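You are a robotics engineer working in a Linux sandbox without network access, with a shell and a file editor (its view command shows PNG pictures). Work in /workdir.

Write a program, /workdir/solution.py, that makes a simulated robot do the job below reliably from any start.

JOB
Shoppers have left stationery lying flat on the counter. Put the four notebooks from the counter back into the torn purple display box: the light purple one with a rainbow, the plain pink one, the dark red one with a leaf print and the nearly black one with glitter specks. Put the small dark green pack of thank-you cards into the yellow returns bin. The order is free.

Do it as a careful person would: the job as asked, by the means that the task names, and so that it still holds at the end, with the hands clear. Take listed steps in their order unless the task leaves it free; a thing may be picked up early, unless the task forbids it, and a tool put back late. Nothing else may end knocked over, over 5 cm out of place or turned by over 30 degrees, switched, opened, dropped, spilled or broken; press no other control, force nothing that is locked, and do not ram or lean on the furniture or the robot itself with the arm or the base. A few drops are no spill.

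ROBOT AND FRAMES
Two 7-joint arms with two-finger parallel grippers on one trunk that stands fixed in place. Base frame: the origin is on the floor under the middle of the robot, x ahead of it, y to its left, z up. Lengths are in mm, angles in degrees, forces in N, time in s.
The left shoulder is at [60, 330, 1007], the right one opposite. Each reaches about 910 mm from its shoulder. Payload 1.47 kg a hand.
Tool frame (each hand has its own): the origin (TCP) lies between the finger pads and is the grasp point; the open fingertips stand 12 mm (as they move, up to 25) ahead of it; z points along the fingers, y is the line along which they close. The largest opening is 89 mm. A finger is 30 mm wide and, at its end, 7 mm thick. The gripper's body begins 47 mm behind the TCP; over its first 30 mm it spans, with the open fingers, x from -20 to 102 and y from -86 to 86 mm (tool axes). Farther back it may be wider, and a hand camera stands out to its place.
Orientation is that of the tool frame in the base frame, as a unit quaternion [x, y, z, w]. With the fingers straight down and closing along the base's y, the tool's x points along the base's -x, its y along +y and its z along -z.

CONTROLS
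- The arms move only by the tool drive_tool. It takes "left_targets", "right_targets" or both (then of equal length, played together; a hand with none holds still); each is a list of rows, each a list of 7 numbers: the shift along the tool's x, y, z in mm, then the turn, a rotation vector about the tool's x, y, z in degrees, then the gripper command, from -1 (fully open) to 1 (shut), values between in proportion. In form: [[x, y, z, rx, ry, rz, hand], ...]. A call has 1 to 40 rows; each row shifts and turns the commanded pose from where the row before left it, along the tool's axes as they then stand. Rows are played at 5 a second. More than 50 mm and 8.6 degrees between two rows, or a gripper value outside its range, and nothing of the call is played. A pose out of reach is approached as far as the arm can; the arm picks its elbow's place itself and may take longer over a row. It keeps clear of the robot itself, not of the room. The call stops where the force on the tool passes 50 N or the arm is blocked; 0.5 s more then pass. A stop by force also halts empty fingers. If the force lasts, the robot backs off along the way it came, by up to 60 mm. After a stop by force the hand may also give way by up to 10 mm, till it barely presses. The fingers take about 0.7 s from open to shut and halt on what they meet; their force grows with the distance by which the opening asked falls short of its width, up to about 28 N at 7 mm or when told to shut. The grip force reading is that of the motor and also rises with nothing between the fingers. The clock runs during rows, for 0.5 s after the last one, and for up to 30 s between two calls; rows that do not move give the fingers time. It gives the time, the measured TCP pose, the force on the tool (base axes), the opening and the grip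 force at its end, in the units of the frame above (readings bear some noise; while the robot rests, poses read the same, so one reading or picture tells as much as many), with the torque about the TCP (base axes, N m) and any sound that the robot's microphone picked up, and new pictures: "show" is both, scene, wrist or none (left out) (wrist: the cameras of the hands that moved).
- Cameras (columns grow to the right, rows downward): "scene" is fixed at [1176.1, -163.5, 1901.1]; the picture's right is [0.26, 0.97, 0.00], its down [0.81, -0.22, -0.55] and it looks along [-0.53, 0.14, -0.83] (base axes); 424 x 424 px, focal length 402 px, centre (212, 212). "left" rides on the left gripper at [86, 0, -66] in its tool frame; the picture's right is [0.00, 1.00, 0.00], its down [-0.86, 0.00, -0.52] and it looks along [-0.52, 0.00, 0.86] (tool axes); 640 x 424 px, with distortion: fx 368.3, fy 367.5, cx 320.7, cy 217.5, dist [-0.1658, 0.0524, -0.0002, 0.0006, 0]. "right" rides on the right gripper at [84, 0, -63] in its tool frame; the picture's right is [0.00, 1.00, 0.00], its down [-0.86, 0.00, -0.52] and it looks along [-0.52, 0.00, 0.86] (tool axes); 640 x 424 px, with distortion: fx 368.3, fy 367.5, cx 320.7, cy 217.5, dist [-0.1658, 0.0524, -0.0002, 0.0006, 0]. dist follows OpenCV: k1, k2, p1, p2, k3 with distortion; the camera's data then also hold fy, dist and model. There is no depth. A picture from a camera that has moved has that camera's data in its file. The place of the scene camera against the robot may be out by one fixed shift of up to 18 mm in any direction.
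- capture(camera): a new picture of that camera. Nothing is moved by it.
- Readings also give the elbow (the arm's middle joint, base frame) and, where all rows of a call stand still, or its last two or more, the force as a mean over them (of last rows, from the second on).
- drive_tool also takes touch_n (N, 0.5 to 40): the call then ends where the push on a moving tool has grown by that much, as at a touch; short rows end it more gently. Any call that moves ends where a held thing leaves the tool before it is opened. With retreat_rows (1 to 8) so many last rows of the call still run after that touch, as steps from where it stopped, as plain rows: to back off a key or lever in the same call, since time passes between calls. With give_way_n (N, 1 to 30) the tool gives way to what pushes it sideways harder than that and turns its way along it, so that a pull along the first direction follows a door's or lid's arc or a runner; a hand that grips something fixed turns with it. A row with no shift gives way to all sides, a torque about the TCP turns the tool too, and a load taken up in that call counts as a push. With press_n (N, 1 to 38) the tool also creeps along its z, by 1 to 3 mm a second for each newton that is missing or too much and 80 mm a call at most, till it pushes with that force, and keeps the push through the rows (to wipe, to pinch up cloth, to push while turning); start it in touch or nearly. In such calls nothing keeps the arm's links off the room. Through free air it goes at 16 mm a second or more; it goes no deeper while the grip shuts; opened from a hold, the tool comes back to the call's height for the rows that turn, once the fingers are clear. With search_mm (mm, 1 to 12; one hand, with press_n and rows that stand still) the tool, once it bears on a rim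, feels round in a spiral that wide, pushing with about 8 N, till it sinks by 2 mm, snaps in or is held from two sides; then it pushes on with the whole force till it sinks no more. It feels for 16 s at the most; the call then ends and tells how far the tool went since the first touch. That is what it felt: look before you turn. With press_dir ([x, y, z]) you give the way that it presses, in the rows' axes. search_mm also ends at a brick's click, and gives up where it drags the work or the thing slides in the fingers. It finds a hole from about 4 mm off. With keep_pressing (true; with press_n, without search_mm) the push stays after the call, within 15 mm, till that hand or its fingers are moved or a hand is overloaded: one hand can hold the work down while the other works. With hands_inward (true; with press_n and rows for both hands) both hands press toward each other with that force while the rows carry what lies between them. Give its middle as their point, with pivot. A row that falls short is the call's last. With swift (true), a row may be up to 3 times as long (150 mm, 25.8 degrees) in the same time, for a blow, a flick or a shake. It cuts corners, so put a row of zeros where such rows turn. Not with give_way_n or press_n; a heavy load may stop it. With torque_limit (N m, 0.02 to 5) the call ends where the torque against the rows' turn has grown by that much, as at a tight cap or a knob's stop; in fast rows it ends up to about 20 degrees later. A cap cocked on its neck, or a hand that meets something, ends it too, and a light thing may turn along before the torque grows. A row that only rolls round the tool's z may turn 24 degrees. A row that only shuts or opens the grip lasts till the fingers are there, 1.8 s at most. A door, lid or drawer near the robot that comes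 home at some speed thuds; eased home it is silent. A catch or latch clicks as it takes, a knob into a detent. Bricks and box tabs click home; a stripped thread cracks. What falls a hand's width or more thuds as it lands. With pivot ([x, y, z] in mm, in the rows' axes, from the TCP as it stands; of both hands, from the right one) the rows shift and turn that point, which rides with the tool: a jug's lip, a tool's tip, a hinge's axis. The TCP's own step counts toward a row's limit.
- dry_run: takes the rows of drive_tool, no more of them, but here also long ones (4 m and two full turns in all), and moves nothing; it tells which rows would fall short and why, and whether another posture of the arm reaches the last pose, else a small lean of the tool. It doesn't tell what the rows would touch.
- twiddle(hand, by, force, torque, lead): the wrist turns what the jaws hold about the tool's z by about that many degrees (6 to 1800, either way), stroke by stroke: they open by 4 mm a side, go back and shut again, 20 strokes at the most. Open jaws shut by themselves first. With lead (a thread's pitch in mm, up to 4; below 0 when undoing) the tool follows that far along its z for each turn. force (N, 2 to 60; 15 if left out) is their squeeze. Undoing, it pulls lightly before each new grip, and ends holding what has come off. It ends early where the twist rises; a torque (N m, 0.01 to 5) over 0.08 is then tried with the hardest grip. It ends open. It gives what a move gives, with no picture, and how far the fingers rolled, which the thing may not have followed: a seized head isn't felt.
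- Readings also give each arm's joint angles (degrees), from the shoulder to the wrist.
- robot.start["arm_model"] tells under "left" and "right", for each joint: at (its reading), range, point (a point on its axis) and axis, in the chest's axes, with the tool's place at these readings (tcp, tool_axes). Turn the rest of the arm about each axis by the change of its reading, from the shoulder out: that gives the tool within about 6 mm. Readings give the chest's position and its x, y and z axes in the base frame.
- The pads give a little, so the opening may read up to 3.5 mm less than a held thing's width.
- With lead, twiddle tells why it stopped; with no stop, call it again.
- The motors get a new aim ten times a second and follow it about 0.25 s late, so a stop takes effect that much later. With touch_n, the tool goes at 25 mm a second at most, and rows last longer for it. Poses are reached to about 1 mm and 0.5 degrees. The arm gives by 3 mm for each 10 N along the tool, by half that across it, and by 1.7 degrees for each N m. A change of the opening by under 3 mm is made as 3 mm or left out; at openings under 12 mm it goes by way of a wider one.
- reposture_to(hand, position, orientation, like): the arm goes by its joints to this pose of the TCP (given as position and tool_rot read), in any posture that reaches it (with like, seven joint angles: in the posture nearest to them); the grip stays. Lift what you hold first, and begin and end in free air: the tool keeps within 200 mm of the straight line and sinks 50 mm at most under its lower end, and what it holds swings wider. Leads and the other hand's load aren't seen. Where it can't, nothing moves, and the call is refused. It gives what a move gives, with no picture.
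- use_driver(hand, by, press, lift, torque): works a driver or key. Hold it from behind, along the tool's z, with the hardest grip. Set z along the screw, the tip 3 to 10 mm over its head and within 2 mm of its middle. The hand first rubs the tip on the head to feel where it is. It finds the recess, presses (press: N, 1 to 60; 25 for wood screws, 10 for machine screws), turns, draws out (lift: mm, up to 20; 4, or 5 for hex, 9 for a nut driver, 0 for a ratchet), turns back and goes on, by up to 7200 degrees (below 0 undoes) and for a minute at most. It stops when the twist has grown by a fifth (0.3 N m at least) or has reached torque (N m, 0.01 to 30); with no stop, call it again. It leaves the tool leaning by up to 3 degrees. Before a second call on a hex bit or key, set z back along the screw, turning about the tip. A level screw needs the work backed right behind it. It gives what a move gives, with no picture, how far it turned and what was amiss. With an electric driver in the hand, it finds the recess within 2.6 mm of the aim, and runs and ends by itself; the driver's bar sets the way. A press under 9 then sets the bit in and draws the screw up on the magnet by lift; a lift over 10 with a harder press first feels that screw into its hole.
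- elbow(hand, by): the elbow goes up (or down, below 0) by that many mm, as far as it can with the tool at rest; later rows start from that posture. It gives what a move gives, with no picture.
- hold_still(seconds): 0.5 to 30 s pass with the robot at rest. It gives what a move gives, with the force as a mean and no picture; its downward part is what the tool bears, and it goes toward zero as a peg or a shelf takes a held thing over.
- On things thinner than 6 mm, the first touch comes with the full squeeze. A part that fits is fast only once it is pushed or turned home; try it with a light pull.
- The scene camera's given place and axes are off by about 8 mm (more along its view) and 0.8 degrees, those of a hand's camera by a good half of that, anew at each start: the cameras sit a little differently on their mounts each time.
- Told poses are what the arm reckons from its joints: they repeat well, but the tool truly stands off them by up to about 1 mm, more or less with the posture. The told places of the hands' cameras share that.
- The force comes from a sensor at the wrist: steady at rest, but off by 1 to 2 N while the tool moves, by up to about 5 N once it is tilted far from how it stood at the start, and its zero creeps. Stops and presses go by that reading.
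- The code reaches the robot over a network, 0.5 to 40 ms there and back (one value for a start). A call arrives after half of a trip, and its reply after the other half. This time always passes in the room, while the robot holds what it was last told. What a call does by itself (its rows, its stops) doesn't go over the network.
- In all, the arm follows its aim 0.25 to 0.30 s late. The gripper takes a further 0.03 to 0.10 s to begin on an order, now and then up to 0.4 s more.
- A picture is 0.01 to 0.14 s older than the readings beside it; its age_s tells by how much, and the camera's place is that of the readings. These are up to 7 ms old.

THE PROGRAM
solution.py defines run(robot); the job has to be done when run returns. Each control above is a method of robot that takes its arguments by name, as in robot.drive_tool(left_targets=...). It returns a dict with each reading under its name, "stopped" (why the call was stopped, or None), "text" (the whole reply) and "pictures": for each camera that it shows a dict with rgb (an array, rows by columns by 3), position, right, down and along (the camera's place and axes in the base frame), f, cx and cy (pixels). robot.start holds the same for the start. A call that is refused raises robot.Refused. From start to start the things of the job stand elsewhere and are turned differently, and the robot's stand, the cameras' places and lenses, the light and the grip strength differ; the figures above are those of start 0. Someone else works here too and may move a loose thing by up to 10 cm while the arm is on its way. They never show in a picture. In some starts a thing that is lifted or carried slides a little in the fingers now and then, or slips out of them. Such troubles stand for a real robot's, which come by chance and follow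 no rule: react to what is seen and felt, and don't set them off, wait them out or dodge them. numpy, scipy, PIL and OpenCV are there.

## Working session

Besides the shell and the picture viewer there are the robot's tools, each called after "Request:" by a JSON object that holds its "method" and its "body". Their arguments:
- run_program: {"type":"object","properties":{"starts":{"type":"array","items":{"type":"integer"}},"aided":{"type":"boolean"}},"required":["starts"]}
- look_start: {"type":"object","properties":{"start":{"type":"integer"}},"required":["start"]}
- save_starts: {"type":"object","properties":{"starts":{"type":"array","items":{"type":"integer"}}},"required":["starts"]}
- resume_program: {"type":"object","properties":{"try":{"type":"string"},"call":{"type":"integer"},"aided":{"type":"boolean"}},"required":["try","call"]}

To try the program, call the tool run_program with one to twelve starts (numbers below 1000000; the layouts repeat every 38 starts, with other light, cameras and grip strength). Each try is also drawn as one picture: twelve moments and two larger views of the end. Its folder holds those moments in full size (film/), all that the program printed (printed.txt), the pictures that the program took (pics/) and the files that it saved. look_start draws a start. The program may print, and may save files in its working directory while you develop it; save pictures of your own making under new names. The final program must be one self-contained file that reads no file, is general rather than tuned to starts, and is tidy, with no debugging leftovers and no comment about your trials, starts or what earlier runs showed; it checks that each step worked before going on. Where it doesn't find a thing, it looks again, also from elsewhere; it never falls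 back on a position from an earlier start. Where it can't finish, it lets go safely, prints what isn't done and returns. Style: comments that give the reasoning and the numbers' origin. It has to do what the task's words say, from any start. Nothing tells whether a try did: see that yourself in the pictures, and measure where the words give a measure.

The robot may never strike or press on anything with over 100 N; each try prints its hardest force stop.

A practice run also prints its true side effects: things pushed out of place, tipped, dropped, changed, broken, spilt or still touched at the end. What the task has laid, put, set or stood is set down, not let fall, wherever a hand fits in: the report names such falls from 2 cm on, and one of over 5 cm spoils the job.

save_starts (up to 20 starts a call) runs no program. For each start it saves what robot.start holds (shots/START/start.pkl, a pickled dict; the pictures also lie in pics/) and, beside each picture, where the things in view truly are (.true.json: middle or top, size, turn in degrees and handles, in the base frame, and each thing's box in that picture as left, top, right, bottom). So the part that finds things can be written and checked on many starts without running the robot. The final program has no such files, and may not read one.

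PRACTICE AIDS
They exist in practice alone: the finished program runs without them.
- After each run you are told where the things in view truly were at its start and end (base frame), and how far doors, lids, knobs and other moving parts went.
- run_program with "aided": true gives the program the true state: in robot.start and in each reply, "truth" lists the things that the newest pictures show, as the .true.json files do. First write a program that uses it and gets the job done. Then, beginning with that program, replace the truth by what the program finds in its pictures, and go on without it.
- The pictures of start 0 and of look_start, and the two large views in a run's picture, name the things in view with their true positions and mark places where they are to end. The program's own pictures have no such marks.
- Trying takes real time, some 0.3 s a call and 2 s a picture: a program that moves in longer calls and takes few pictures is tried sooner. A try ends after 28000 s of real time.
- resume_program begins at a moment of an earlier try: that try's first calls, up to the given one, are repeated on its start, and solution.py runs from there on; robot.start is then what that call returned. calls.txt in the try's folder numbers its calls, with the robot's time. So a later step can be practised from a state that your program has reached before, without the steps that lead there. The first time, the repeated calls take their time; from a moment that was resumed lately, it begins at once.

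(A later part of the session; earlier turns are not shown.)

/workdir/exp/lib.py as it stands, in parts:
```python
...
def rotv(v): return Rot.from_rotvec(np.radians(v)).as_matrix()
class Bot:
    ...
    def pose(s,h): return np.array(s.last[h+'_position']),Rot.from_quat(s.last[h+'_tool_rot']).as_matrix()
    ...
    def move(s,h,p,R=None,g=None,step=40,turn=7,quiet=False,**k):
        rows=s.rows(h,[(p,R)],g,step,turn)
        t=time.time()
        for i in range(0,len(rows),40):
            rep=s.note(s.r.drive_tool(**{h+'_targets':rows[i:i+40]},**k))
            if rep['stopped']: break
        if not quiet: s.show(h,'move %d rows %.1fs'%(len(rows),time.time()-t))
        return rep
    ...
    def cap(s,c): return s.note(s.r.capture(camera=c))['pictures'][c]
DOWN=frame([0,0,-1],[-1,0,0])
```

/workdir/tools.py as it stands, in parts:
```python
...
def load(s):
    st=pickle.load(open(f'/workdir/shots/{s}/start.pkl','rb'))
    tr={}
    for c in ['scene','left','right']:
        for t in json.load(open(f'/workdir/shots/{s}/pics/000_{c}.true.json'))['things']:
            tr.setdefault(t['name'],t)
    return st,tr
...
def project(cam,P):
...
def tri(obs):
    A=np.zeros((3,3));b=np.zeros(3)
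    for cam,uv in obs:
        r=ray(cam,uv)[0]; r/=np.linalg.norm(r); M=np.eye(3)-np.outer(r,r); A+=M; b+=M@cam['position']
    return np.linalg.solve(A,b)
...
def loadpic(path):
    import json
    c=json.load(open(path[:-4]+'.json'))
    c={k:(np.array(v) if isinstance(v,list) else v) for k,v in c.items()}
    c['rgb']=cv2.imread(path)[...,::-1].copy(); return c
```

Request:
{"method": "run_program", "body": {"starts": [9], "aided": true}}

```text
start 9: the program ran to its end; ended at 31 s after 32 calls; force stops 0; side effects: none; picture: runs/004_start9/film.png
truly, at the start (base frame, mm): rainbow notebook middle [372.0, 198.0, 863.0], turned 171.0 degrees; torn display box top [661.0, 260.0, 863.0], turned -90.0 degrees; plain notebook middle [370.0, 420.0, 863.0], turned -12.0 degrees; leaf notebook middle [553.0, -23.0, 863.0], turned 77.0 degrees; glitter notebook middle [374.0, -179.0, 863.0], turned 13.0 degrees; small thank-you card pack middle [557.0, -434.0, 865.0], turned 114.0 degrees; returns bin middle [758.0, 15.0, 902.0], turned 92.0 degrees; torn box flap middle [555.0, 252.0, 870.0], turned to -0.0 degrees (shut 88.0, open 0.0)
truly, at the end (base frame, mm): rainbow notebook middle [372.0, 198.0, 863.0], turned 171.0 degrees; torn display box top [661.0, 260.0, 863.0], turned -90.0 degrees; plain notebook middle [370.0, 420.0, 863.0], turned -12.0 degrees; leaf notebook middle [414.0, -21.0, 863.0], turned 78.0 degrees; glitter notebook middle [374.0, -179.0, 863.0], turned 13.0 degrees; small thank-you card pack middle [557.0, -434.0, 865.0], turned 114.0 degrees; returns bin middle [758.0, 15.0, 902.0], turned 92.0 degrees; clear key middle [606.0, -300.0, 898.0], slid to -0.0 (shut 0.0, open 3.0); void key middle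 [606.0, -240.0, 898.0], slid to -0.0 (shut 0.0, open 3.0); print key middle [699.0, -535.0, 933.0], slid to -0.0 (shut 0.0, open 3.0); price checker switch middle [606.0, -163.0, 899.0], turned to 12.0 degrees (shut -12.0, open 12.0); coin middle [620.0, -660.0, 861.0], turned -90.0 degrees; label printer middle [760.0, -500.0, 895.0], turned -90.0 degrees; torn box flap middle [555.0, 252.0, 870.0], turned to -0.0 degrees (shut 88.0, open 0.0); label printer lid middle [798.0, -500.0, 950.0], turned to -0.0 degrees (shut 0.0, open 110.0); coin middle [610.0, -710.0, 861.0], turned -90.0 degrees
truly, parts that move: torn box flap turns from 88 (shut) to 0 (open) degrees: -0 at the start, -0 to -0 on the way, -0 at the end; price checker switch turns from -12 (shut) to 12 (open) degrees: 12 at the start, 12 to 12 on the way, 12 at the end; void key slides from 0 (shut) to 3 (open) mm: -0 at the start, -0 to -0 on the way, -0 at the end; clear key slides from 0 (shut) to 3 (open) mm: -0 at the start, -0 to -0 on the way, -0 at the end; top stock chest drawer slides from 0 (shut) to 615 (open) mm: 0 at the start, 0 to 0 on the way, 0 at the end; second stock chest drawer slides from 0 (shut) to 615 (open) mm: 0 at the start, 0 to 0 on the way, 0 at the end; print key slides from 0 (shut) to 3 (open) mm: -0 at the start, -0 to -0 on the way, -0 at the end; label printer lid turns from 0 (shut) to 110 (open) degrees: -0 at the start, -0 to -0 on the way, -0 at the end
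3 rows 1.2s | t 26.6 p [415.2, -22.2, 886.4] F [2.5, 0.3, 5.6] T [0.0, 0.04, 0.0] gap 67.2 1.7 q [5.2, 7.0, 36.5, 124.2, -5.6, 50.2, -174.5] stop None
clock: 26.6
left_position: [349.9, 299.6, 1250.6]
left_tool_rot: [-0.002, 1.0, 0.003, 0.001]
left_force: [0.0, -0.1, 0.0]
left_torque: [0.01, 0.0, -0.01]
left_finger_gap: 88.8
left_grip_force: 0.0
left_joint angles: [83.6, -39.6, -36.0, 89.6, -26.3, 121.5, -139.8]
left_elbow: [74.0, 486.0, 1259.9]
right_position: [415.2, -22.2, 886.4]
right_tool_rot: [-0.339, 0.941, -0.001, 0.001]
right_force: [2.5, 0.3, 5.6]
right_torque: [0.0, 0.04, 0.0]
right_finger_gap: 67.2
right_grip_force: 1.7
right_joint angles: [5.2, 7.0, 36.5, 124.2, -5.6, 50.2, -174.5]
right_elbow: [135.1, -292.0, 1293.0]
right joints allow a turn about the tool's z of: [350.0, 0.0]
chest position: [-0.2, 0.1, 1007.1]
chest axes: [[1.0, 0.0, 0.0001], [0.0, 1.0, 0.0], [-0.0001, 0.0, 1.0]]
{'name': 'leaf notebook', 'centre': [417.0, -21.0, 863.0], 'size': [108.0, 152.0, 7.0], 'yaw': 78.0, 'tilt': 0, 'foot_top_z': [860.0, 867.0]}
move 4 rows 1.1s | t 28.1 p [414.4, -23.4, 1033.4] F [0.2, -0.2, 0.2] T [0.02, 0.02, 0.01] gap 66.4 0.0 q [-50.5, 16.3, 99.9, 107.4, -16.4, 76.4, -165.8] stop None
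{'name': 'leaf notebook', 'centre': [414.0, -21.0, 863.0], 'size': [108.0, 152.0, 7.0], 'yaw': 78.0, 'tilt': 0, 'foot_top_z': [860.0, 867.0]}
right hand would fall short: row 10, 11, 12, 13, 14 (row 10: the arm would meet the robot's body; short by 23.0 mm and 4.0 degrees; no clear posture reaches the last pose from here; it does with the tool turned by [0.0, 0.0, -30.0] degrees about the base axes) dict_keys(['stopped', 'text', 'right hand would fall short', 'truth', 'pictures']) 0.22739696502685547
refused it found no way there; nothing moved
clock: 30.9
left_position: [350.0, 299.7, 1250.5]
left_tool_rot: [-0.002, 1.0, 0.003, 0.001]
left_force: [0.1, -0.3, -0.3]
left_torque: [0.04, 0.01, -0.01]
left_finger_gap: 88.8
left_grip_force: 0.1
left_joint angles: [83.6, -39.6, -36.0, 89.7, -26.3, 121.5, -139.8]
left_elbow: [73.1, 485.9, 1260.1]
right_position: [401.2, -398.9, 1100.1]
right_tool_rot: [-0.002, 1.0, -0.001, 0.001]
right_force: [0.0, -0.1, 0.2]
right_torque: [0.02, -0.03, 0.01]
right_finger_gap: 66.4
right_grip_force: 0.0
right_joint angles: [-114.2, 48.6, 133.0, 116.5, -34.0, 99.3, -156.0]
right_elbow: [15.1, -524.9, 1228.0]
chest position: [-0.1, 0.2, 1007.1]
chest axes: [[1.0, 0.0, -0.0001], [0.0, 1.0, -0.0001], [0.0001, 0.0001, 1.0]] 2.018847703933716
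```

```bash
cd /workdir; cat runs/004_start9/printed.txt | grep -v -E '^(left_|chest|right_(tool|elbow|joint|grip))' | cut -c1-330 | head -90; ls runs/004_start9 runs/004_start9/pics runs/004_start9/film
```

```text
[{'name': 'rainbow notebook', 'centre': [372.0, 198.0, 863.0], 'size': [108.0, 152.0, 7.0], 'yaw': 171.0, 'tilt': 0, 'foot_top_z': [860.0, 867.0]}, {'name': 'torn display box', 'top': [661.0, 260.0, 863.0], 'size': [226.0, 130.0], 'yaw': -90.0}, {'name': 'plain notebook', 'centre': [370.0, 420.0, 863.0], 'size': [108.0, 152.0, 7
move 6 rows 1.3s | t 1.8 p [559.9, 259.7, 1200.4] F [-0.1, -0.2, 0.1] T [0.01, -0.01, -0.01] gap 88.8 0.1 q [141.3, -29.6, -100.6, 58.5, -31.5, 112.2, -154.0] stop None
move 4 rows 0.7s | t 2.8 p [574.8, 261.2, 1190.8] F [-0.2, -0.2, -0.1] T [0.03, -0.02, -0.01] gap 88.8 0.0 q [174.4, -40.5, -128.5, 23.2, -34.2, 130.1, -162.3] stop None
taken dict_keys(['stopped', 'text', 'taken', 'truth', 'pictures'])
move 4 rows 1.3s | t 4.7 p [448.8, 199.4, 1150.8] F [-0.3, -0.3, 0.0] T [0.02, -0.04, -0.01] gap 88.8 0.1 q [89.5, -31.4, -41.9, 109.1, -40.4, 92.7, -132.7] stop None
move 7 rows 1.8s | t 7.4 p [401.4, 300.4, 1249.1] F [-0.1, 0.2, -0.2] T [-0.02, -0.02, -0.03] gap 88.8 0.1 q [73.7, -74.6, -19.3, 138.3, -69.0, 79.4, -126.4] stop None
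move 4 rows 0.9s | t 8.7 p [400.3, 299.9, 1250.3] F [-0.2, 0.2, 0.0] T [0.02, -0.02, -0.02] gap 88.8 0.1 q [64.5, -55.9, -11.0, 134.8, -70.6, 89.1, -102.4] stop None
move 7 rows 1.8s | t 11.5 p [399.0, 250.4, 1250.0] F [0.0, -0.1, -0.2] T [-0.01, -0.02, 0.0] gap 88.8 0.1 q [78.7, -88.0, -25.2, 150.1, -81.9, 62.1, -130.0] stop None
move 11 rows 1.8s | t 14.2 p [349.3, 299.5, 1250.7] F [-0.3, 0.8, 0.1] T [-0.11, -0.05, 0.0] gap 88.8 0.2 q [83.6, -39.5, -36.0, 89.6, -26.2, 121.6, -139.8] stop None
move 10 rows 2.2s | t 17.5 p [553.4, -22.4, 1000.9] F [-0.3, 0.1, 0.4] T [0.0, -0.05, 0.01] gap 66.8 0.0 q [32.6, 21.1, -0.8, 83.9, 0.3, 75.0, -148.2] stop None
move 3 rows 0.9s | t 18.8 p [552.3, -23.3, 899.5] F [0.4, 0.3, 0.5] T [-0.05, 0.06, -0.01] gap 66.8 0.0 q [31.7, 24.5, 0.2, 95.7, -0.1, 59.8, -147.9] stop None
move 6 rows 1.1s | t 20.3 p [552.7, -23.4, 886.3] F [0.2, -0.1, 1.0] T [0.01, 0.01, -0.01] gap 66.8 0.5 q [31.5, 25.4, 0.5, 96.7, -0.3, 57.9, -147.8] stop stopped in row 5 (right hand): the force on the tool changed by as much as was asked; the commanded pose now lies on the row's line, as far along as the tool got
clock: 20.3
right_position: [552.7, -23.4, 886.3]
right_force: [0.2, -0.1, 1.0]
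right_torque: [0.01, 0.01, -0.01]
right_finger_gap: 66.8
right joints allow a turn about the tool's z of: [350.0, -30.0]
stopped in row 5 (right hand): the force on the tool changed by as much as was asked; the commanded pose now lies on the row's line, as far along as the tool got
move 8 rows 2.7s | t 22.9 p [473.9, -22.3, 886.4] F [0.4, -0.6, 6.9] T [-0.11, 0.09, 0.04] gap 67.2 1.1 q [34.0, 13.5, 2.8, 114.0, -0.9, 52.2, -143.1] stop None
clock: 22.9
right_position: [473.9, -22.3, 886.4]
right_force: [0.4, -0.6, 6.9]
right_torque: [-0.11, 0.09, 0.04]
right_finger_gap: 67.2
right joints allow a turn about the tool's z of: [360.0, -30.0]
{'name': 'leaf notebook', 'centre': [475.0, -20.0, 863.0], 'size': [108.0, 152.0, 7.0], 'yaw': 78.0, 'tilt': 0, 'foot_top_z': [860.0, 867.0]}
move 10 rows 2.5s | t 25.5 p [473.4, -21.9, 886.5] F [0.6, 0.4, 5.5] T [-0.02, 0.08, -0.1] gap 66.8 0.7 q [10.8, 15.3, 27.8, 113.6, -8.9, 53.0, -176.4] stop None
clock: 25.5
right_position: [473.4, -21.9, 886.5]
right_force: [0.6, 0.4, 5.5]
right_torque: [-0.02, 0.08, -0.1]
right_finger_gap: 66.8
right joints allow a turn about the tool's z of: [360.0, 0.0]
{'name': 'leaf notebook', 'centre': [475.0, -20.0, 863.0], 'size': [108.0, 152.0, 7.0], 'yaw': 78.0, 'tilt': 0, 'foot_top_z': [860.0, 867.0]}
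move 3 rows 1.2s | t 26.6 p [415.2, -22.2, 886.4] F [2.5, 0.3, 5.6] T [0.0, 0.04, 0.0] gap 67.2 1.7 q [5.2, 7.0, 36.5, 124.2, -5.6, 50.2, -174.5] stop None
clock: 26.6
right_position: [415.2, -22.2, 886.4]
right_force: [2.5, 0.3, 5.6]
right_torque: [0.0, 0.04, 0.0]
right_finger_gap: 67.2
right joints allow a turn about the tool's z of: [350.0, 0.0]
{'name': 'leaf notebook', 'centre': [417.0, -21.0, 863.0], 'size': [108.0, 152.0, 7.0], 'yaw': 78.0, 'tilt': 0, 'foot_top_z': [860.0, 867.0]}
move 4 rows 1.1s | t 28.1 p [414.4, -23.4, 1033.4] F [0.2, -0.2, 0.2] T [0.02, 0.02, 0.01] gap 66.4 0.0 q [-50.5, 16.3, 99.9, 107.4, -16.4, 76.4, -165.8] stop None
{'name': 'leaf notebook', 'centre': [414.0, -21.0, 863.0], 'size': [108.0, 152.0, 7.0], 'yaw': 78.0, 'tilt': 0, 'foot_top_z': [860.0, 867.0]}
right hand would fall short: row 10, 11, 12, 13, 14 (row 10: the arm would meet the robot's body; short by 23.0 mm and 4.0 degrees; no clear posture reaches the last pose from here; it does with the tool turned by [0.0, 0.0, -30.0] degrees about the base axes) dict_keys(['stopped', 'text', 'right hand would fall short', 'truth',
refused it found no way there; nothing moved
clock: 30.9
right_position: [401.2, -398.9, 1100.1]
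right_force: [0.0, -0.1, 0.2]
right_torque: [0.02, -0.03, 0.01]
right_finger_gap: 66.4
runs/004_start9:
calls.txt
film
film.png
pics
printed.txt
solution.py

runs/004_start9/film:
00_0s.png
01_7s.png
02_7s.png
03_14s.png
04_20s.png
05_20s.png
06_20s.png
07_25s.png
08_28s.png
09_31s.png
10_31s.png
11_31s.png

runs/004_start9/pics:
000_left.json
000_left.png
000_right.json
000_right.png
000_scene.json
000_scene.png
002_left.json
002_left.png
004_left.json
004_left.png
006_left.json
006_left.png
009_left.json
009_left.png
011_left.json
011_left.png
013_left.json
013_left.png
017_right.json
017_right.png
021_right.json
021_right.png
022_scene.json
022_scene.png
024_right.json
024_right.png
027_right.json
027_right.png
029_right.json
029_right.png
031_right.json
031_right.png
034_scene.json
034_scene.png
036_scene.json
036_scene.png
```

View /workdir/runs/004_start9/film.png

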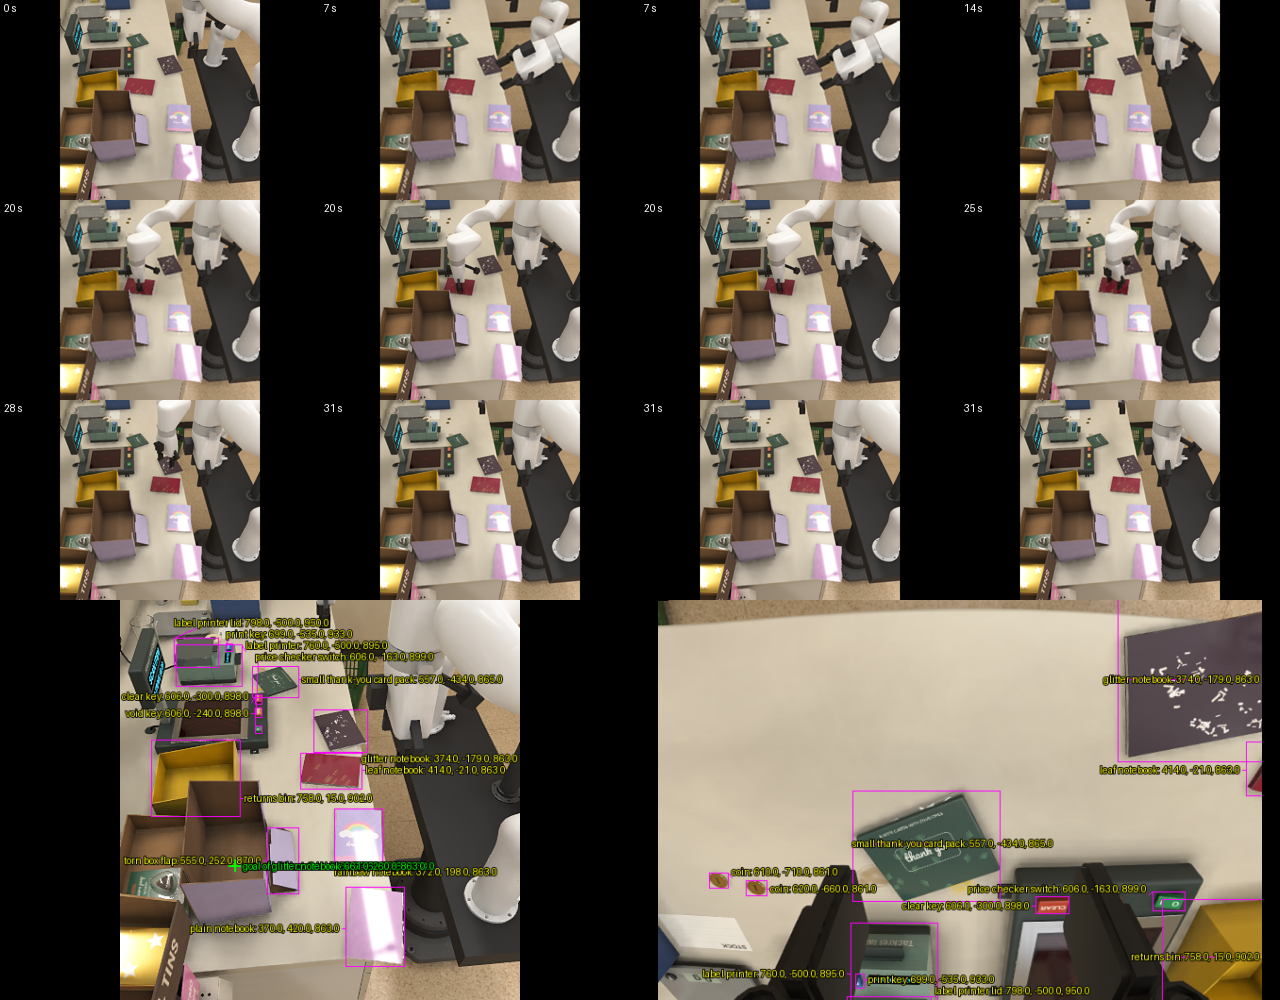

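```bash
cd /workdir; cat > mont.py <<'E'
import sys,cv2,numpy as np,os
# mont.py out cols scale files...
out,cols,sc=sys.argv[1],int(sys.argv[2]),float(sys.argv[3]); ims=[]
for f in sys.argv[4:]:
    im=cv2.imread(f); im=cv2.resize(im,None,fx=sc,fy=sc,interpolation=cv2.INTER_AREA if sc<1 else cv2.INTER_CUBIC)
    cv2.putText(im,os.path.basename(f)[:-4],(3,14),0,0.5,(0,0,255),1); ims.append(im)
H=max(i.shape[0] for i in ims);W=max(i.shape[1] for i in ims)
ims=[cv2.copyMakeBorder(i,0,H-i.shape[0],0,W-i.shape[1],0) for i in ims]
while len(ims)%cols: ims.append(ims[0]*0)
cv2.imwrite(out,np.vstack([np.hstack(ims[i:i+cols]) for i in range(0,len(ims),cols)]))
E
cd runs/004_start9/pics; python3 /workdir/mont.py /workdir/tmp/a.png 2 1 002_left.png 004_left.png 006_left.png 009_left.png 011_left.png 013_left.png 017_right.png 021_right.png
```

```text
(no output)
```

View /workdir/tmp/a.png

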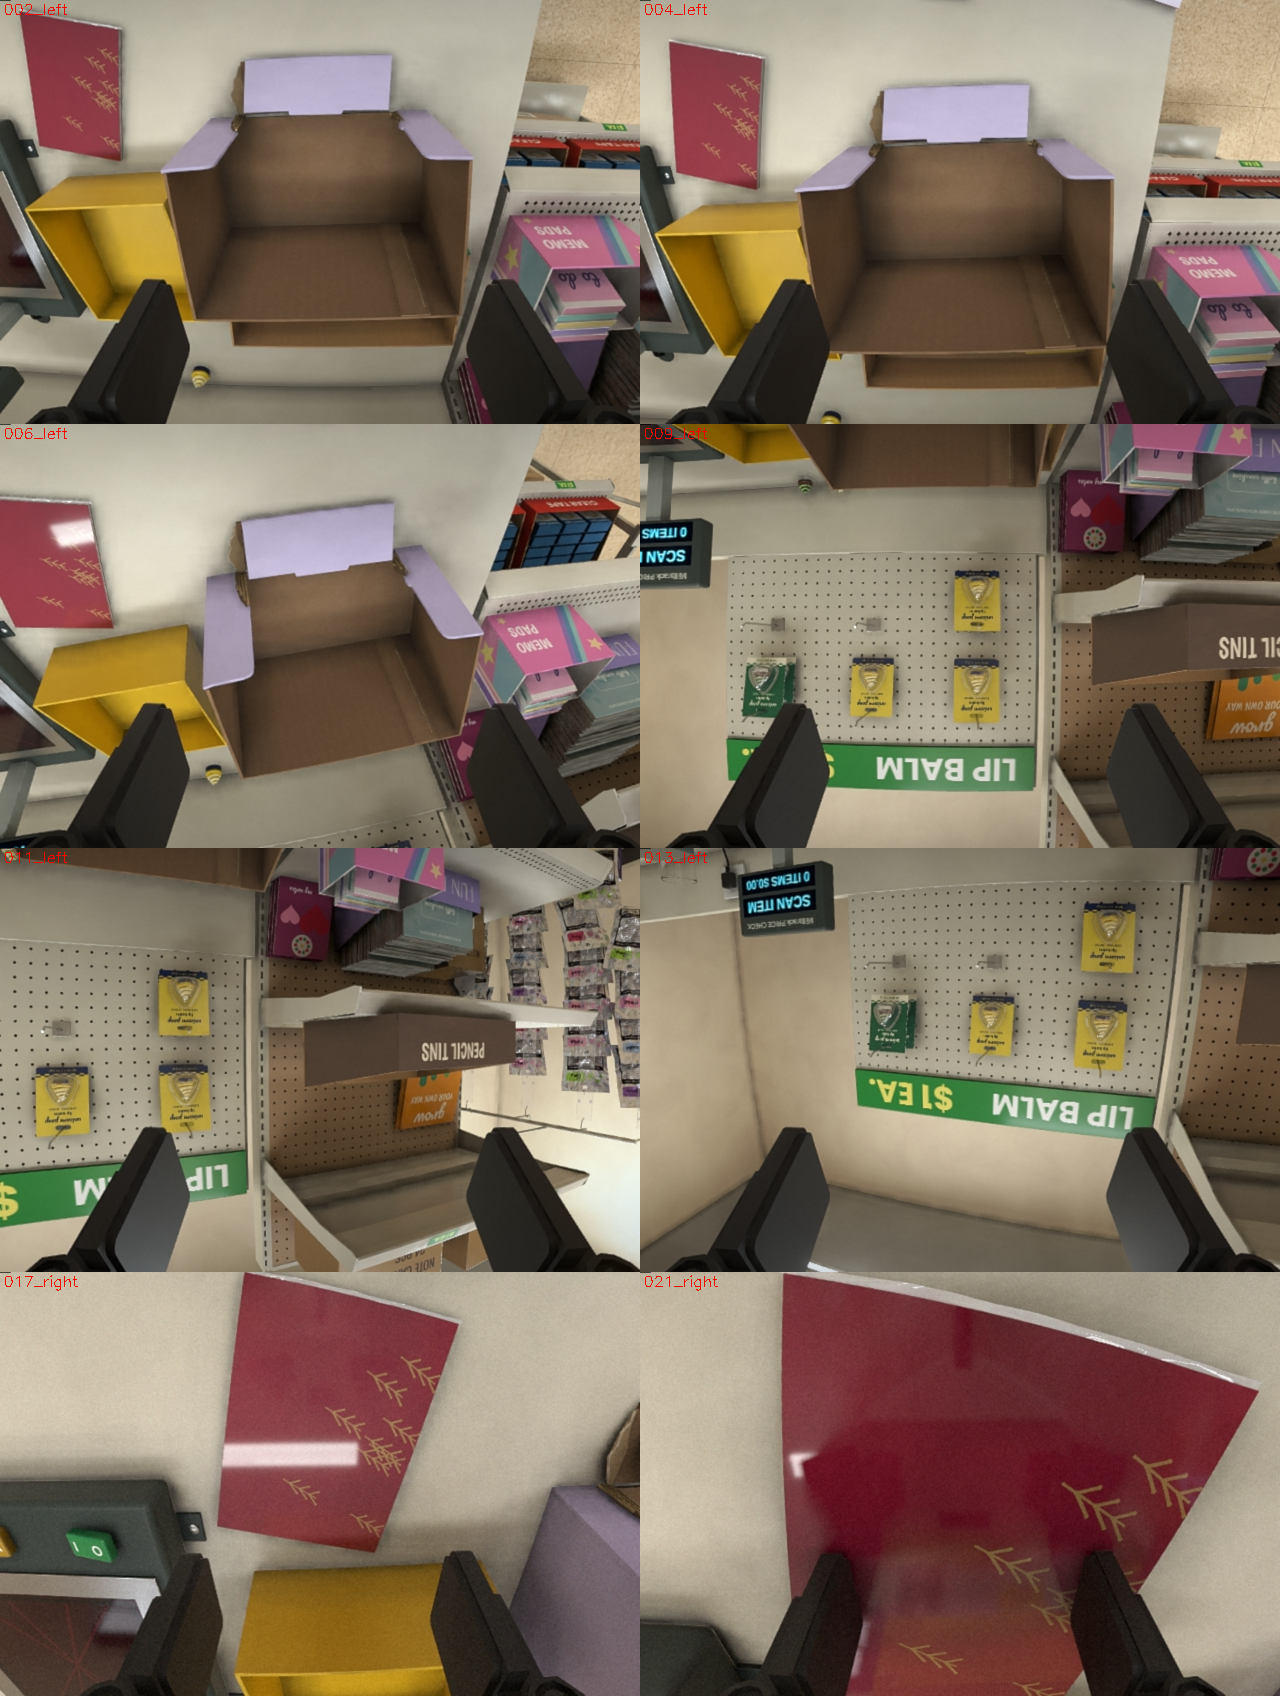

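```bash
cd /workdir; python3 -c "
from tools import *
np.set_printoptions(precision=1,suppress=True)
P=lambda n: loadpic(f'runs/004_start9/pics/{n}.png')
a,b,c,d,e,f=[P(n) for n in ['002_left','004_left','006_left','009_left','011_left','013_left']]
print('front top R',tri([(a,(161,171)),(b,(155,191)),(c,(203,264))]))
print('front top L',tri([(a,(473,159)),(b,(474,179)),(c,(479,212))]))
print('strip R inner',tri([(a,(214,167)),(b,(208,188)),(c,(253,254))]))
print('strip L inner',tri([(a,(429,158)),(b,(428,180)),(c,(445,213))]))
print('back top R',tri([(a,(191,319)),(b,(188,351)),(c,(243,355))]))
print('back top L',tri([(a,(462,319)),(b,(471,348)),(c,(460,312))]))
print('floor back R',tri([(a,(232,224)),(b,(222,262)),(c,(252,236))]))
print('floor back L',tri([(a,(418,222)),(b,(424,257)),(c,(411,210))]))
print('flap R',tri([(a,(245,59)),(b,(244,91)),(c,(242,98))]))
print('flap L',tri([(a,(392,55)),(b,(390,85)),(c,(392,78))]))
print('flap hinge R',tri([(a,(244,114)),(b,(242,142)),(c,(247,155))]))
print('flap hinge L',tri([(a,(388,110)),(b,(388,137)),(c,(394,135))]))
print('bin top',tri([(a,(27,209)),(b,(16,236)),(c,(33,277))]))
print('memo box top',tri([(a,(533,271)),(b,(537,297)),(c,(515,252))]))
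print('display',tri([(d,(69,160)),(f,(195,80))]), tri([(d,(70,95)),(f,(191,13))]))
print('shelf corner',tri([(d,(503,153)),(e,(362,139))]))
print('tray corner',tri([(d,(548,245)),(e,(390,222))]))
print('hook',tri([(d,(102,200)),(f,(226,115))]),tri([(d,(138,200)),(f,(259,114))]))
print('upper shelf',tri([(e,(262,316)),(d,(412,335))]))
"
cat exp/lib.py > solution.py; cat >> solution.py <<'E'
def run(robot):
    b=Bot(robot); h='right'
    # friction of the tips on the bare counter
    for tilt,g in [(0,-1),(0,1),(20,-1),(-20,-1)]:
        R=rotv([0,-tilt,0])@DOWN
        b.move(h,[480,-250,950],R,g=g,quiet=True); b.move(h,[480,-250,895],R,quiet=True)
        b.move(h,[480,-250,865],R,touch_n=3,step=5)
        p,_=b.pose(h)
        b.move(h,p+[0,0,-2],R)
        for i in range(3): b.move(h,b.pose(h)[0]*[1,1,0]+[0,-10,p[2]-2],R,step=5)
        b.move(h,b.pose(h)[0]+[0,0,60],R,quiet=True)
    def see():
        b.cap(h); n=b.truth['leaf notebook']; print('    ->',n['centre'],n['yaw']); return np.array(n['centre']),n['yaw']
    b.move(h,[450,-23,1000],DOWN,g=-1)
    c,yaw=see()
    for off,turn,shift,tilt in [(0,0,-110,0),(0,-25,0,0),(55,-25,0,0),(55,25,0,0),(0,25,0,20),(55,-25,0,20)]:
        a=(yaw+90)%180; a=a-180 if a>90 else a
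        Z=rotv([0,0,a]); R=Z@rotv([0,-tilt,0])@DOWN
        tip=c+Z@[-off,0,0]; p=tip-R[:,2]*13
        b.move(h,[p[0],p[1],930],R,quiet=True); b.move(h,[p[0],p[1],890],R,quiet=True)
        b.move(h,[p[0],p[1],865],R,touch_n=3,step=5)
        p,_=b.pose(h)
        print('try',off,turn,shift,tilt)
        b.move(h,p+[shift,0,0],rotv([0,0,turn])@R,press_n=8,turn=3,step=15)
        b.move(h,b.pose(h)[0]+[0,0,100],None,quiet=True); c,yaw=see()
E
```

```text
front top R [ 587.7  131.1 1004.3]
front top L [ 580.5  377.8 1000.4]
strip R inner [ 586.6  173.4 1002. ]
strip L inner [582.8 344.6 993.7]
back top R [ 731.2  138.2 1025.8]
back top L [ 731.2  393.2 1025.2]
floor back R [710.4 152.4 888.2]
floor back L [725.9 388.8 861.4]
flap R [523.  179.5 864.9]
flap L [519.3 333.1 859.3]
flap hinge R [575.4 177.2 885.4]
flap hinge L [569.8 329.  890. ]
bin top [663.5 -83.5 931.6]
memo box top [719.2 491.6 967.8]
display [ 804.4  -76.9 1123.8] [ 789.9  -69.7 1029.4]
shelf corner [ 688.7  499.6 1135. ]
tray corner [ 794.9  623.6 1245.8]
hook [ 976.1 -128.8 1175.4] [1032.8  -82.3 1173.2]
upper shelf [1115.5  505.4 1478.3]
```

Request:
{"method": "run_program", "body": {"starts": [9], "aided": true}}

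```text
start 9: the program ran to its end; ended at 83 s after 70 calls; force stops 0; side effects: none; picture: runs/005_start9/film.png
truly, at the start (base frame, mm): rainbow notebook middle [372.0, 198.0, 863.0], turned 171.0 degrees; torn display box top [661.0, 260.0, 863.0], turned -90.0 degrees; plain notebook middle [370.0, 420.0, 863.0], turned -12.0 degrees; leaf notebook middle [553.0, -23.0, 863.0], turned 77.0 degrees; glitter notebook middle [374.0, -179.0, 863.0], turned 13.0 degrees; small thank-you card pack middle [557.0, -434.0, 865.0], turned 114.0 degrees; returns bin middle [758.0, 15.0, 902.0], turned 92.0 degrees; torn box flap middle [555.0, 252.0, 870.0], turned to -0.0 degrees (shut 88.0, open 0.0)
truly, at the end (base frame, mm): rainbow notebook middle [372.0, 198.0, 863.0], turned 171.0 degrees; torn display box top [661.0, 260.0, 863.0], turned -90.0 degrees; plain notebook middle [370.0, 420.0, 863.0], turned -12.0 degrees; leaf notebook middle [440.0, -32.0, 863.0], turned 62.0 degrees; glitter notebook middle [374.0, -179.0, 863.0], turned 13.0 degrees; small thank-you card pack middle [557.0, -434.0, 865.0], turned 114.0 degrees; returns bin middle [758.0, 15.0, 902.0], turned 92.0 degrees; price checker switch middle [606.0, -163.0, 899.0], turned to 12.0 degrees (shut -12.0, open 12.0); torn box flap middle [555.0, 252.0, 870.0], turned to -0.0 degrees (shut 88.0, open 0.0); void key middle [606.0, -240.0, 898.0], slid to -0.0 (shut 0.0, open 3.0); clear key middle [606.0, -300.0, 898.0], slid to -0.0 (shut 0.0, open 3.0); torn display box middle [660.0, 260.0, 944.0], turned -90.0 degrees; top stock chest drawer middle [644.0, 240.0, 744.0], slid to 0.0 (shut 0.0, open 615.0)
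truly, parts that move: torn box flap turns from 88 (shut) to 0 (open) degrees: -0 at the start, -0 to -0 on the way, -0 at the end; void key slides from 0 (shut) to 3 (open) mm: -0 at the start, -0 to -0 on the way, -0 at the end; clear key slides from 0 (shut) to 3 (open) mm: -0 at the start, -0 to -0 on the way, -0 at the end; price checker switch turns from -12 (shut) to 12 (open) degrees: 12 at the start, 12 to 12 on the way, 12 at the end; print key slides from 0 (shut) to 3 (open) mm: -0 at the start, -0 to -0 on the way, -0 at the end; label printer lid turns from 0 (shut) to 110 (open) degrees: -0 at the start, -0 to -0 on the way, -0 at the end; left counter cupboard door turns from 0 (shut) to 108 (open) degrees: 0 at the start, 0 to 0 on the way, 0 at the end; top stock chest drawer slides from 0 (shut) to 615 (open) mm: 0 at the start, 0 to 0 on the way, 0 at the end
-2.2, 50.2, -127.8] stop stopped in row 4 (right hand): the force on the tool changed by as much as was asked; the commanded pose now lies on the row's line, as far along as the tool got
try 0 -25 0 0
move 9 rows 3.0s | t 53.5 p [445.4, -22.8, 879.0] F [-0.1, -1.3, 8.7] T [-0.07, 0.16, 0.21] gap 89.2 1.0 q [30.7, 10.3, 8.2, 119.8, -2.2, 49.8, -103.3] stop None
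    -> [442.0, -19.0, 863.0] 75.0
move 6 rows 1.5s | t 58.3 p [389.5, -4.3, 879.2] F [0.0, -0.9, 1.4] T [0.1, -0.04, -0.01] gap 88.8 0.2 q [32.3, 5.4, 12.6, 126.1, -1.6, 48.8, -119.1] stop stopped in row 5 (right hand): the force on the tool changed by as much as was asked; the commanded pose now lies on the row's line, as far along as the tool got
try 55 -25 0 0
move 9 rows 3.2s | t 60.6 p [389.9, -3.9, 879.0] F [-0.9, -0.8, 7.6] T [-0.1, 0.12, 0.13] gap 89.2 0.6 q [33.2, 5.3, 11.6, 126.2, -1.4, 48.4, -94.4] stop None
    -> [433.0, -35.0, 863.0] 54.0
move 6 rows 1.4s | t 65.8 p [389.0, -2.9, 879.4] F [-0.2, 0.0, 0.8] T [-0.05, 0.02, 0.0] gap 88.8 0.8 q [32.5, 5.4, 12.4, 126.1, -1.2, 48.5, -98.0] stop stopped in row 5 (right hand): the force on the tool changed by as much as was asked; the commanded pose now lies on the row's line, as far along as the tool got
try 55 25 0 0
move 9 rows 3.2s | t 68.2 p [389.6, -1.2, 878.8] F [0.4, 0.7, 7.5] T [0.17, 0.07, -0.11] gap 89.6 1.4 q [31.0, 5.5, 14.1, 126.1, -1.7, 48.0, -122.8] stop None
    -> [445.0, -12.0, 863.0] 77.0
move 5 rows 1.4s | t 72.6 p [441.2, -11.0, 883.7] F [0.4, 0.0, 0.6] T [0.05, 0.03, 0.0] gap 88.8 0.3 q [30.4, 5.8, 14.8, 128.4, -29.9, 39.1, -99.9] stop stopped in row 3 (right hand): the force on the tool changed by as much as was asked; the commanded pose now lies on the row's line, as far along as the tool got
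try 0 25 0 20
move 9 rows 3.0s | t 75.0 p [443.8, -10.6, 883.3] F [-0.4, -0.7, 8.4] T [-0.06, 0.12, -0.21] gap 89.2 1.0 q [26.3, 3.0, 15.4, 134.4, -24.4, 27.1, -129.5] stop None
    -> [444.0, -12.0, 863.0] 84.0
move 6 rows 1.2s | t 79.4 p [385.1, -5.9, 883.7] F [-0.3, -0.8, 0.9] T [0.1, -0.03, 0.03] gap 88.8 0.0 q [26.8, -1.5, 23.1, 137.1, -27.7, 36.2, -102.6] stop stopped in row 4 (right hand): the force on the tool changed by as much as was asked; the commanded pose now lies on the row's line, as far along as the tool got
try 55 -25 0 20
move 9 rows 2.9s | t 81.7 p [389.0, -5.8, 883.5] F [2.1, -1.2, 8.7] T [-0.12, 0.19, 0.17] gap 89.2 0.6 q [28.4, 4.0, 24.1, 129.1, -29.6, 48.6, -76.8] stop None
    -> [440.0, -32.0, 863.0] 62.0
```

```bash
cd /workdir; cut -c1-150 runs/005_start9/printed.txt
```

```text
move 7 rows 1.6s | t 5.4 p [479.7, -250.2, 872.2] F [0.6, 0.2, 1.1] T [0.0, 0.01, 0.0] gap 88.8 0.0 q [28.6, -0.4, -17.9, 134.2, -0.2, 46.2, -169.1] s
move 1 rows 1.0s | t 6.1 p [479.9, -250.1, 872.2] F [-0.3, 0.1, 4.4] T [-0.02, 0.12, -0.08] gap 88.8 0.3 q [28.6, -0.4, -17.9, 134.2, -0.2, 46.1, -169
move 3 rows 1.2s | t 7.3 p [480.9, -256.8, 871.8] F [-0.9, 3.8, 6.9] T [0.23, 0.12, -0.02] gap 89.6 1.6 q [28.0, -0.5, -18.3, 134.5, 0.4, 45.8, -170.7
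move 3 rows 1.1s | t 8.4 p [481.2, -266.6, 872.1] F [0.0, 4.8, 8.6] T [0.28, 0.1, -0.05] gap 89.2 1.0 q [27.3, -0.8, -18.9, 134.8, 0.0, 45.6, -171.4] 
move 3 rows 1.1s | t 9.5 p [482.3, -275.4, 872.0] F [-1.6, 7.0, 11.5] T [0.43, -0.04, 0.03] gap 89.2 0.8 q [26.6, -0.6, -19.4, 134.6, 0.1, 46.0, -173.
move 6 rows 1.5s | t 14.0 p [480.1, -249.6, 884.4] F [-0.2, -0.2, 1.0] T [0.01, 0.0, 0.0] gap 0.0 19.2 q [27.6, -1.6, -16.7, 133.3, -0.5, 48.2, -168.9
move 1 rows 0.8s | t 14.7 p [480.2, -249.5, 884.4] F [-1.8, -0.5, 4.7] T [-0.02, 0.05, 0.0] gap 0.0 18.2 q [27.5, -1.6, -16.7, 133.3, -0.5, 48.2, -168
move 3 rows 1.4s | t 15.8 p [481.3, -257.7, 884.3] F [-1.2, 4.0, 7.3] T [0.07, 0.1, -0.05] gap 0.0 19.0 q [26.9, -1.8, -17.2, 133.5, -0.3, 48.0, -170.
move 3 rows 1.4s | t 17.0 p [481.4, -265.8, 884.4] F [-1.9, 5.9, 10.2] T [0.11, 0.07, -0.04] gap 0.0 18.8 q [26.3, -1.9, -17.7, 133.6, -0.7, 48.2, -17
move 3 rows 1.3s | t 18.1 p [482.7, -274.5, 884.4] F [-0.1, 7.6, 12.5] T [0.14, 0.15, -0.08] gap 0.0 19.2 q [25.7, -2.0, -18.2, 133.7, -0.7, 48.0, -17
move 6 rows 1.6s | t 22.8 p [480.2, -250.2, 876.6] F [0.0, -0.2, 0.5] T [-0.04, 0.03, 0.0] gap 88.8 0.2 q [22.9, -10.2, -12.6, 151.4, -17.1, 19.6, -15
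move 1 rows 0.7s | t 23.5 p [480.5, -249.9, 876.6] F [-1.3, -0.6, 4.2] T [-0.04, 0.09, 0.0] gap 88.8 0.3 q [23.1, -10.1, -12.8, 151.4, -16.8, 19.4, -1
move 3 rows 1.1s | t 24.6 p [481.2, -257.5, 876.3] F [-0.6, 2.7, 5.9] T [0.18, 0.12, 0.01] gap 89.6 1.4 q [23.2, -10.2, -14.1, 151.6, -15.4, 19.2, -15
move 3 rows 1.2s | t 25.7 p [481.7, -266.1, 876.5] F [-0.6, 4.8, 9.0] T [0.35, 0.1, -0.02] gap 89.2 0.1 q [22.4, -10.6, -14.6, 152.0, -16.3, 18.8, -15
move 3 rows 1.1s | t 26.9 p [481.8, -275.6, 876.3] F [-0.5, 6.2, 10.5] T [0.44, 0.11, -0.08] gap 89.6 1.1 q [22.5, -10.8, -16.2, 152.2, -14.9, 18.6, -
move 7 rows 1.8s | t 32.2 p [480.5, -250.0, 876.8] F [-0.4, 0.6, 1.7] T [-0.05, -0.09, -0.01] gap 88.8 0.4 q [24.5, 14.2, -16.6, 113.4, 7.2, 73.0, -17
move 1 rows 0.9s | t 33.0 p [480.7, -249.9, 876.5] F [-1.2, -0.3, 4.9] T [0.07, -0.03, 0.02] gap 89.2 0.4 q [24.7, 14.2, -16.6, 113.4, 6.9, 73.0, -175
move 3 rows 1.3s | t 34.1 p [481.4, -257.4, 876.4] F [-0.2, 3.8, 6.0] T [0.09, -0.09, 0.06] gap 89.2 0.5 q [19.2, 13.6, -11.7, 114.0, 5.6, 72.4, -175.
move 3 rows 1.2s | t 35.2 p [481.7, -266.0, 876.2] F [-0.8, 4.6, 8.3] T [0.19, -0.09, 0.02] gap 89.2 0.7 q [14.5, 13.3, -7.8, 114.1, 4.4, 72.3, -175.8
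move 3 rows 1.3s | t 36.4 p [482.1, -274.6, 876.2] F [-0.9, 6.4, 11.0] T [0.44, -0.16, 0.09] gap 89.6 1.3 q [13.9, 13.3, -8.1, 114.2, 4.1, 72.4, -176.
move 7 rows 2.4s | t 40.0 p [450.3, -24.3, 1000.2] F [0.1, 0.1, 0.3] T [-0.02, 0.02, 0.01] gap 88.8 0.0 q [30.2, 3.9, 8.2, 106.9, -0.5, 69.2, -141.5] 
    -> [553.0, -23.0, 863.0] 77.0
move 6 rows 1.8s | t 44.6 p [552.8, -22.4, 879.2] F [0.1, 0.0, 1.1] T [0.0, 0.01, 0.0] gap 88.8 0.3 q [27.5, 26.0, 5.4, 97.2, -3.1, 56.8, -132.8] stop
try 0 0 -110 0
move 8 rows 3.2s | t 46.7 p [445.2, -22.4, 878.9] F [2.1, 0.3, 7.2] T [-0.08, -0.01, 0.04] gap 89.2 0.9 q [29.9, 10.3, 9.0, 119.8, -1.9, 49.8, -127.4]
    -> [444.0, -23.0, 863.0] 78.0
move 6 rows 1.5s | t 51.1 p [444.6, -23.2, 879.1] F [0.3, 0.1, 0.9] T [-0.03, 0.0, 0.02] gap 88.8 0.6 q [28.8, 10.3, 10.1, 119.7, -2.2, 50.2, -127.8] 
try 0 -25 0 0
move 9 rows 3.0s | t 53.5 p [445.4, -22.8, 879.0] F [-0.1, -1.3, 8.7] T [-0.07, 0.16, 0.21] gap 89.2 1.0 q [30.7, 10.3, 8.2, 119.8, -2.2, 49.8, -103.3
    -> [442.0, -19.0, 863.0] 75.0
move 6 rows 1.5s | t 58.3 p [389.5, -4.3, 879.2] F [0.0, -0.9, 1.4] T [0.1, -0.04, -0.01] gap 88.8 0.2 q [32.3, 5.4, 12.6, 126.1, -1.6, 48.8, -119.1] 
try 55 -25 0 0
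move 9 rows 3.2s | t 60.6 p [389.9, -3.9, 879.0] F [-0.9, -0.8, 7.6] T [-0.1, 0.12, 0.13] gap 89.2 0.6 q [33.2, 5.3, 11.6, 126.2, -1.4, 48.4, -94.4] s
    -> [433.0, -35.0, 863.0] 54.0
move 6 rows 1.4s | t 65.8 p [389.0, -2.9, 879.4] F [-0.2, 0.0, 0.8] T [-0.05, 0.02, 0.0] gap 88.8 0.8 q [32.5, 5.4, 12.4, 126.1, -1.2, 48.5, -98.0] st
try 55 25 0 0
move 9 rows 3.2s | t 68.2 p [389.6, -1.2, 878.8] F [0.4, 0.7, 7.5] T [0.17, 0.07, -0.11] gap 89.6 1.4 q [31.0, 5.5, 14.1, 126.1, -1.7, 48.0, -122.8] s
    -> [445.0, -12.0, 863.0] 77.0
move 5 rows 1.4s | t 72.6 p [441.2, -11.0, 883.7] F [0.4, 0.0, 0.6] T [0.05, 0.03, 0.0] gap 88.8 0.3 q [30.4, 5.8, 14.8, 128.4, -29.9, 39.1, -99.9] st
try 0 25 0 20
move 9 rows 3.0s | t 75.0 p [443.8, -10.6, 883.3] F [-0.4, -0.7, 8.4] T [-0.06, 0.12, -0.21] gap 89.2 1.0 q [26.3, 3.0, 15.4, 134.4, -24.4, 27.1, -129
    -> [444.0, -12.0, 863.0] 84.0
move 6 rows 1.2s | t 79.4 p [385.1, -5.9, 883.7] F [-0.3, -0.8, 0.9] T [0.1, -0.03, 0.03] gap 88.8 0.0 q [26.8, -1.5, 23.1, 137.1, -27.7, 36.2, -102.6
try 55 -25 0 20
move 9 rows 2.9s | t 81.7 p [389.0, -5.8, 883.5] F [2.1, -1.2, 8.7] T [-0.12, 0.19, 0.17] gap 89.2 0.6 q [28.4, 4.0, 24.1, 129.1, -29.6, 48.6, -76.8] 
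    -> [440.0, -32.0, 863.0] 62.0
```

```bash
cd /workdir; cat > exp/col.py <<'E'
import sys; sys.path.insert(0,'/workdir')
from tools import *
np.set_printoptions(precision=2,suppress=True,linewidth=200)
names=['plain notebook','rainbow notebook','leaf notebook','glitter notebook','small thank-you card pack']
rows={n:[] for n in names+['counter','bin','boxfloor']}
def samp(cam,P):
    uv=project(cam,P).round().astype(int); H,W=cam['rgb'].shape[:2]
    ok=(uv[:,0]>=0)&(uv[:,0]<W)&(uv[:,1]>=0)&(uv[:,1]<(H if 'dist' not in cam else 280))
    return cam['rgb'][uv[ok,1],uv[ok,0]].astype(float),ok.mean()
def R2(a): a=np.radians(a); return np.array([[np.cos(a),-np.sin(a)],[np.sin(a),np.cos(a)]])
for s in range(40):
    st,tr=load(s)
    for c in ['left','right','scene']:
        cam=st['pictures'][c]
        for n in names:
            t=tr[n]; sx,sy=t['size'][:2]
            g=np.random.uniform(-1,1,(400,2))*[sx/2-12,sy/2-12]
            P=np.c_[g@R2(t['yaw']).T+t['centre'][:2],np.full(400,867)]
            col,f=samp(cam,P)
            g=np.random.uniform(-1,1,(1500,2))*[sx/2+40,sy/2+40]; g=g[(abs(g)>[sx/2+15,sy/2+15]).any(1)]
            bg,f2=samp(cam,np.c_[g@R2(t['yaw']).T+t['centre'][:2],np.full(len(g),860)])
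            if f<0.9 or f2<0.5: continue
            L=bg.sum(1); bg=bg[(L>np.percentile(L,50))&(L<=np.percentile(L,85))]
            if len(bg)==0: continue
            w=np.median(bg,0); m=np.median(col,0)
            rows[n].append(np.r_[s,'lrs'.index(c[0]),m,w,np.log(m/w)])
            rows['counter'].append(np.r_[s,0,w,w,np.log(w/w[1])])
for n,r in rows.items():
    if not r: continue
    r=np.array(r); l=r[:,8:]
    f=np.c_[l[:,1],l[:,0]-l[:,1],l[:,2]-l[:,1]]
    print(n,len(r)); print(np.percentile(np.c_[r[:,2:5],f],[0,3,15,50,85,97,100],axis=0))
E
python3 exp/col.py
```

```text
plain notebook 82
[[ 53.    38.    24.    -1.49  -0.    -0.58]
 [170.43 131.43 159.57  -0.31   0.02  -0.  ]
 [184.3  148.15 178.    -0.24   0.11   0.17]
 [208.   166.5  206.    -0.17   0.17   0.27]
 [241.   198.   237.7   -0.06   0.19   0.31]
 [254.   228.12 254.57   0.06   0.2    0.35]
 [255.   255.   255.     0.95   0.29   0.4 ]]
rainbow notebook 117
[[ 68.    48.    32.    -1.46  -0.05  -0.36]
 [168.18 155.4  181.44  -0.19  -0.02   0.12]
 [182.   170.4  195.4   -0.12   0.01   0.18]
 [204.   188.   219.    -0.07   0.03   0.24]
 [227.6  210.   243.8   -0.01   0.05   0.27]
 [248.   231.52 254.     0.03   0.07   0.28]
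 [255.   255.   255.     0.06   0.26   0.29]]
leaf notebook 103
[[117.    42.    51.    -1.38   0.43   0.09]
 [121.    49.12  58.06  -1.34   0.62   0.16]
 [131.    54.    64.    -1.26   0.71   0.21]
 [146.    62.    72.    -1.16   0.8    0.25]
 [166.4   72.7   83.7   -1.04   0.89   0.28]
 [176.    87.97  98.76  -0.9    0.95   0.31]
 [212.   121.   133.    -0.67   0.99   0.36]]
glitter notebook 79
[[ 57.    48.    55.    -1.24   0.02   0.07]
 [ 64.    54.34  59.    -1.22   0.05   0.11]
 [ 68.7   58.35  63.    -1.17   0.08   0.15]
 [ 81.    68.    73.    -1.05   0.1    0.17]
 [ 92.    80.6   86.3   -0.98   0.14   0.2 ]
 [107.32  94.66 104.3   -0.85   0.16   0.22]
 [130.   121.   129.    -0.4    0.17   0.24]]
small thank-you card pack 51
[[ 46.    63.    55.    -0.93  -0.38  -0.08]
 [ 52.5   67.5   59.    -0.92  -0.38  -0.06]
 [ 56.    73.    66.    -0.9   -0.34  -0.04]
 [ 64.    83.    75.    -0.84  -0.29  -0.01]
 [ 79.25 101.5   89.5   -0.78  -0.26   0.01]
 [ 98.   125.5  113.    -0.67  -0.22   0.02]
 [109.5  129.   122.    -0.59  -0.17   0.03]]
counter 432
[[ 78.    79.    80.     0.    -0.11  -0.23]
 [170.93 160.   146.     0.    -0.02  -0.16]
 [187.   176.65 160.     0.     0.01  -0.13]
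 [209.   199.   181.     0.     0.05  -0.1 ]
 [235.17 226.   208.     0.     0.09  -0.04]
 [254.   245.21 232.14   0.     0.13   0.  ]
 [255.   255.   255.     0.     0.24   0.12]]
```

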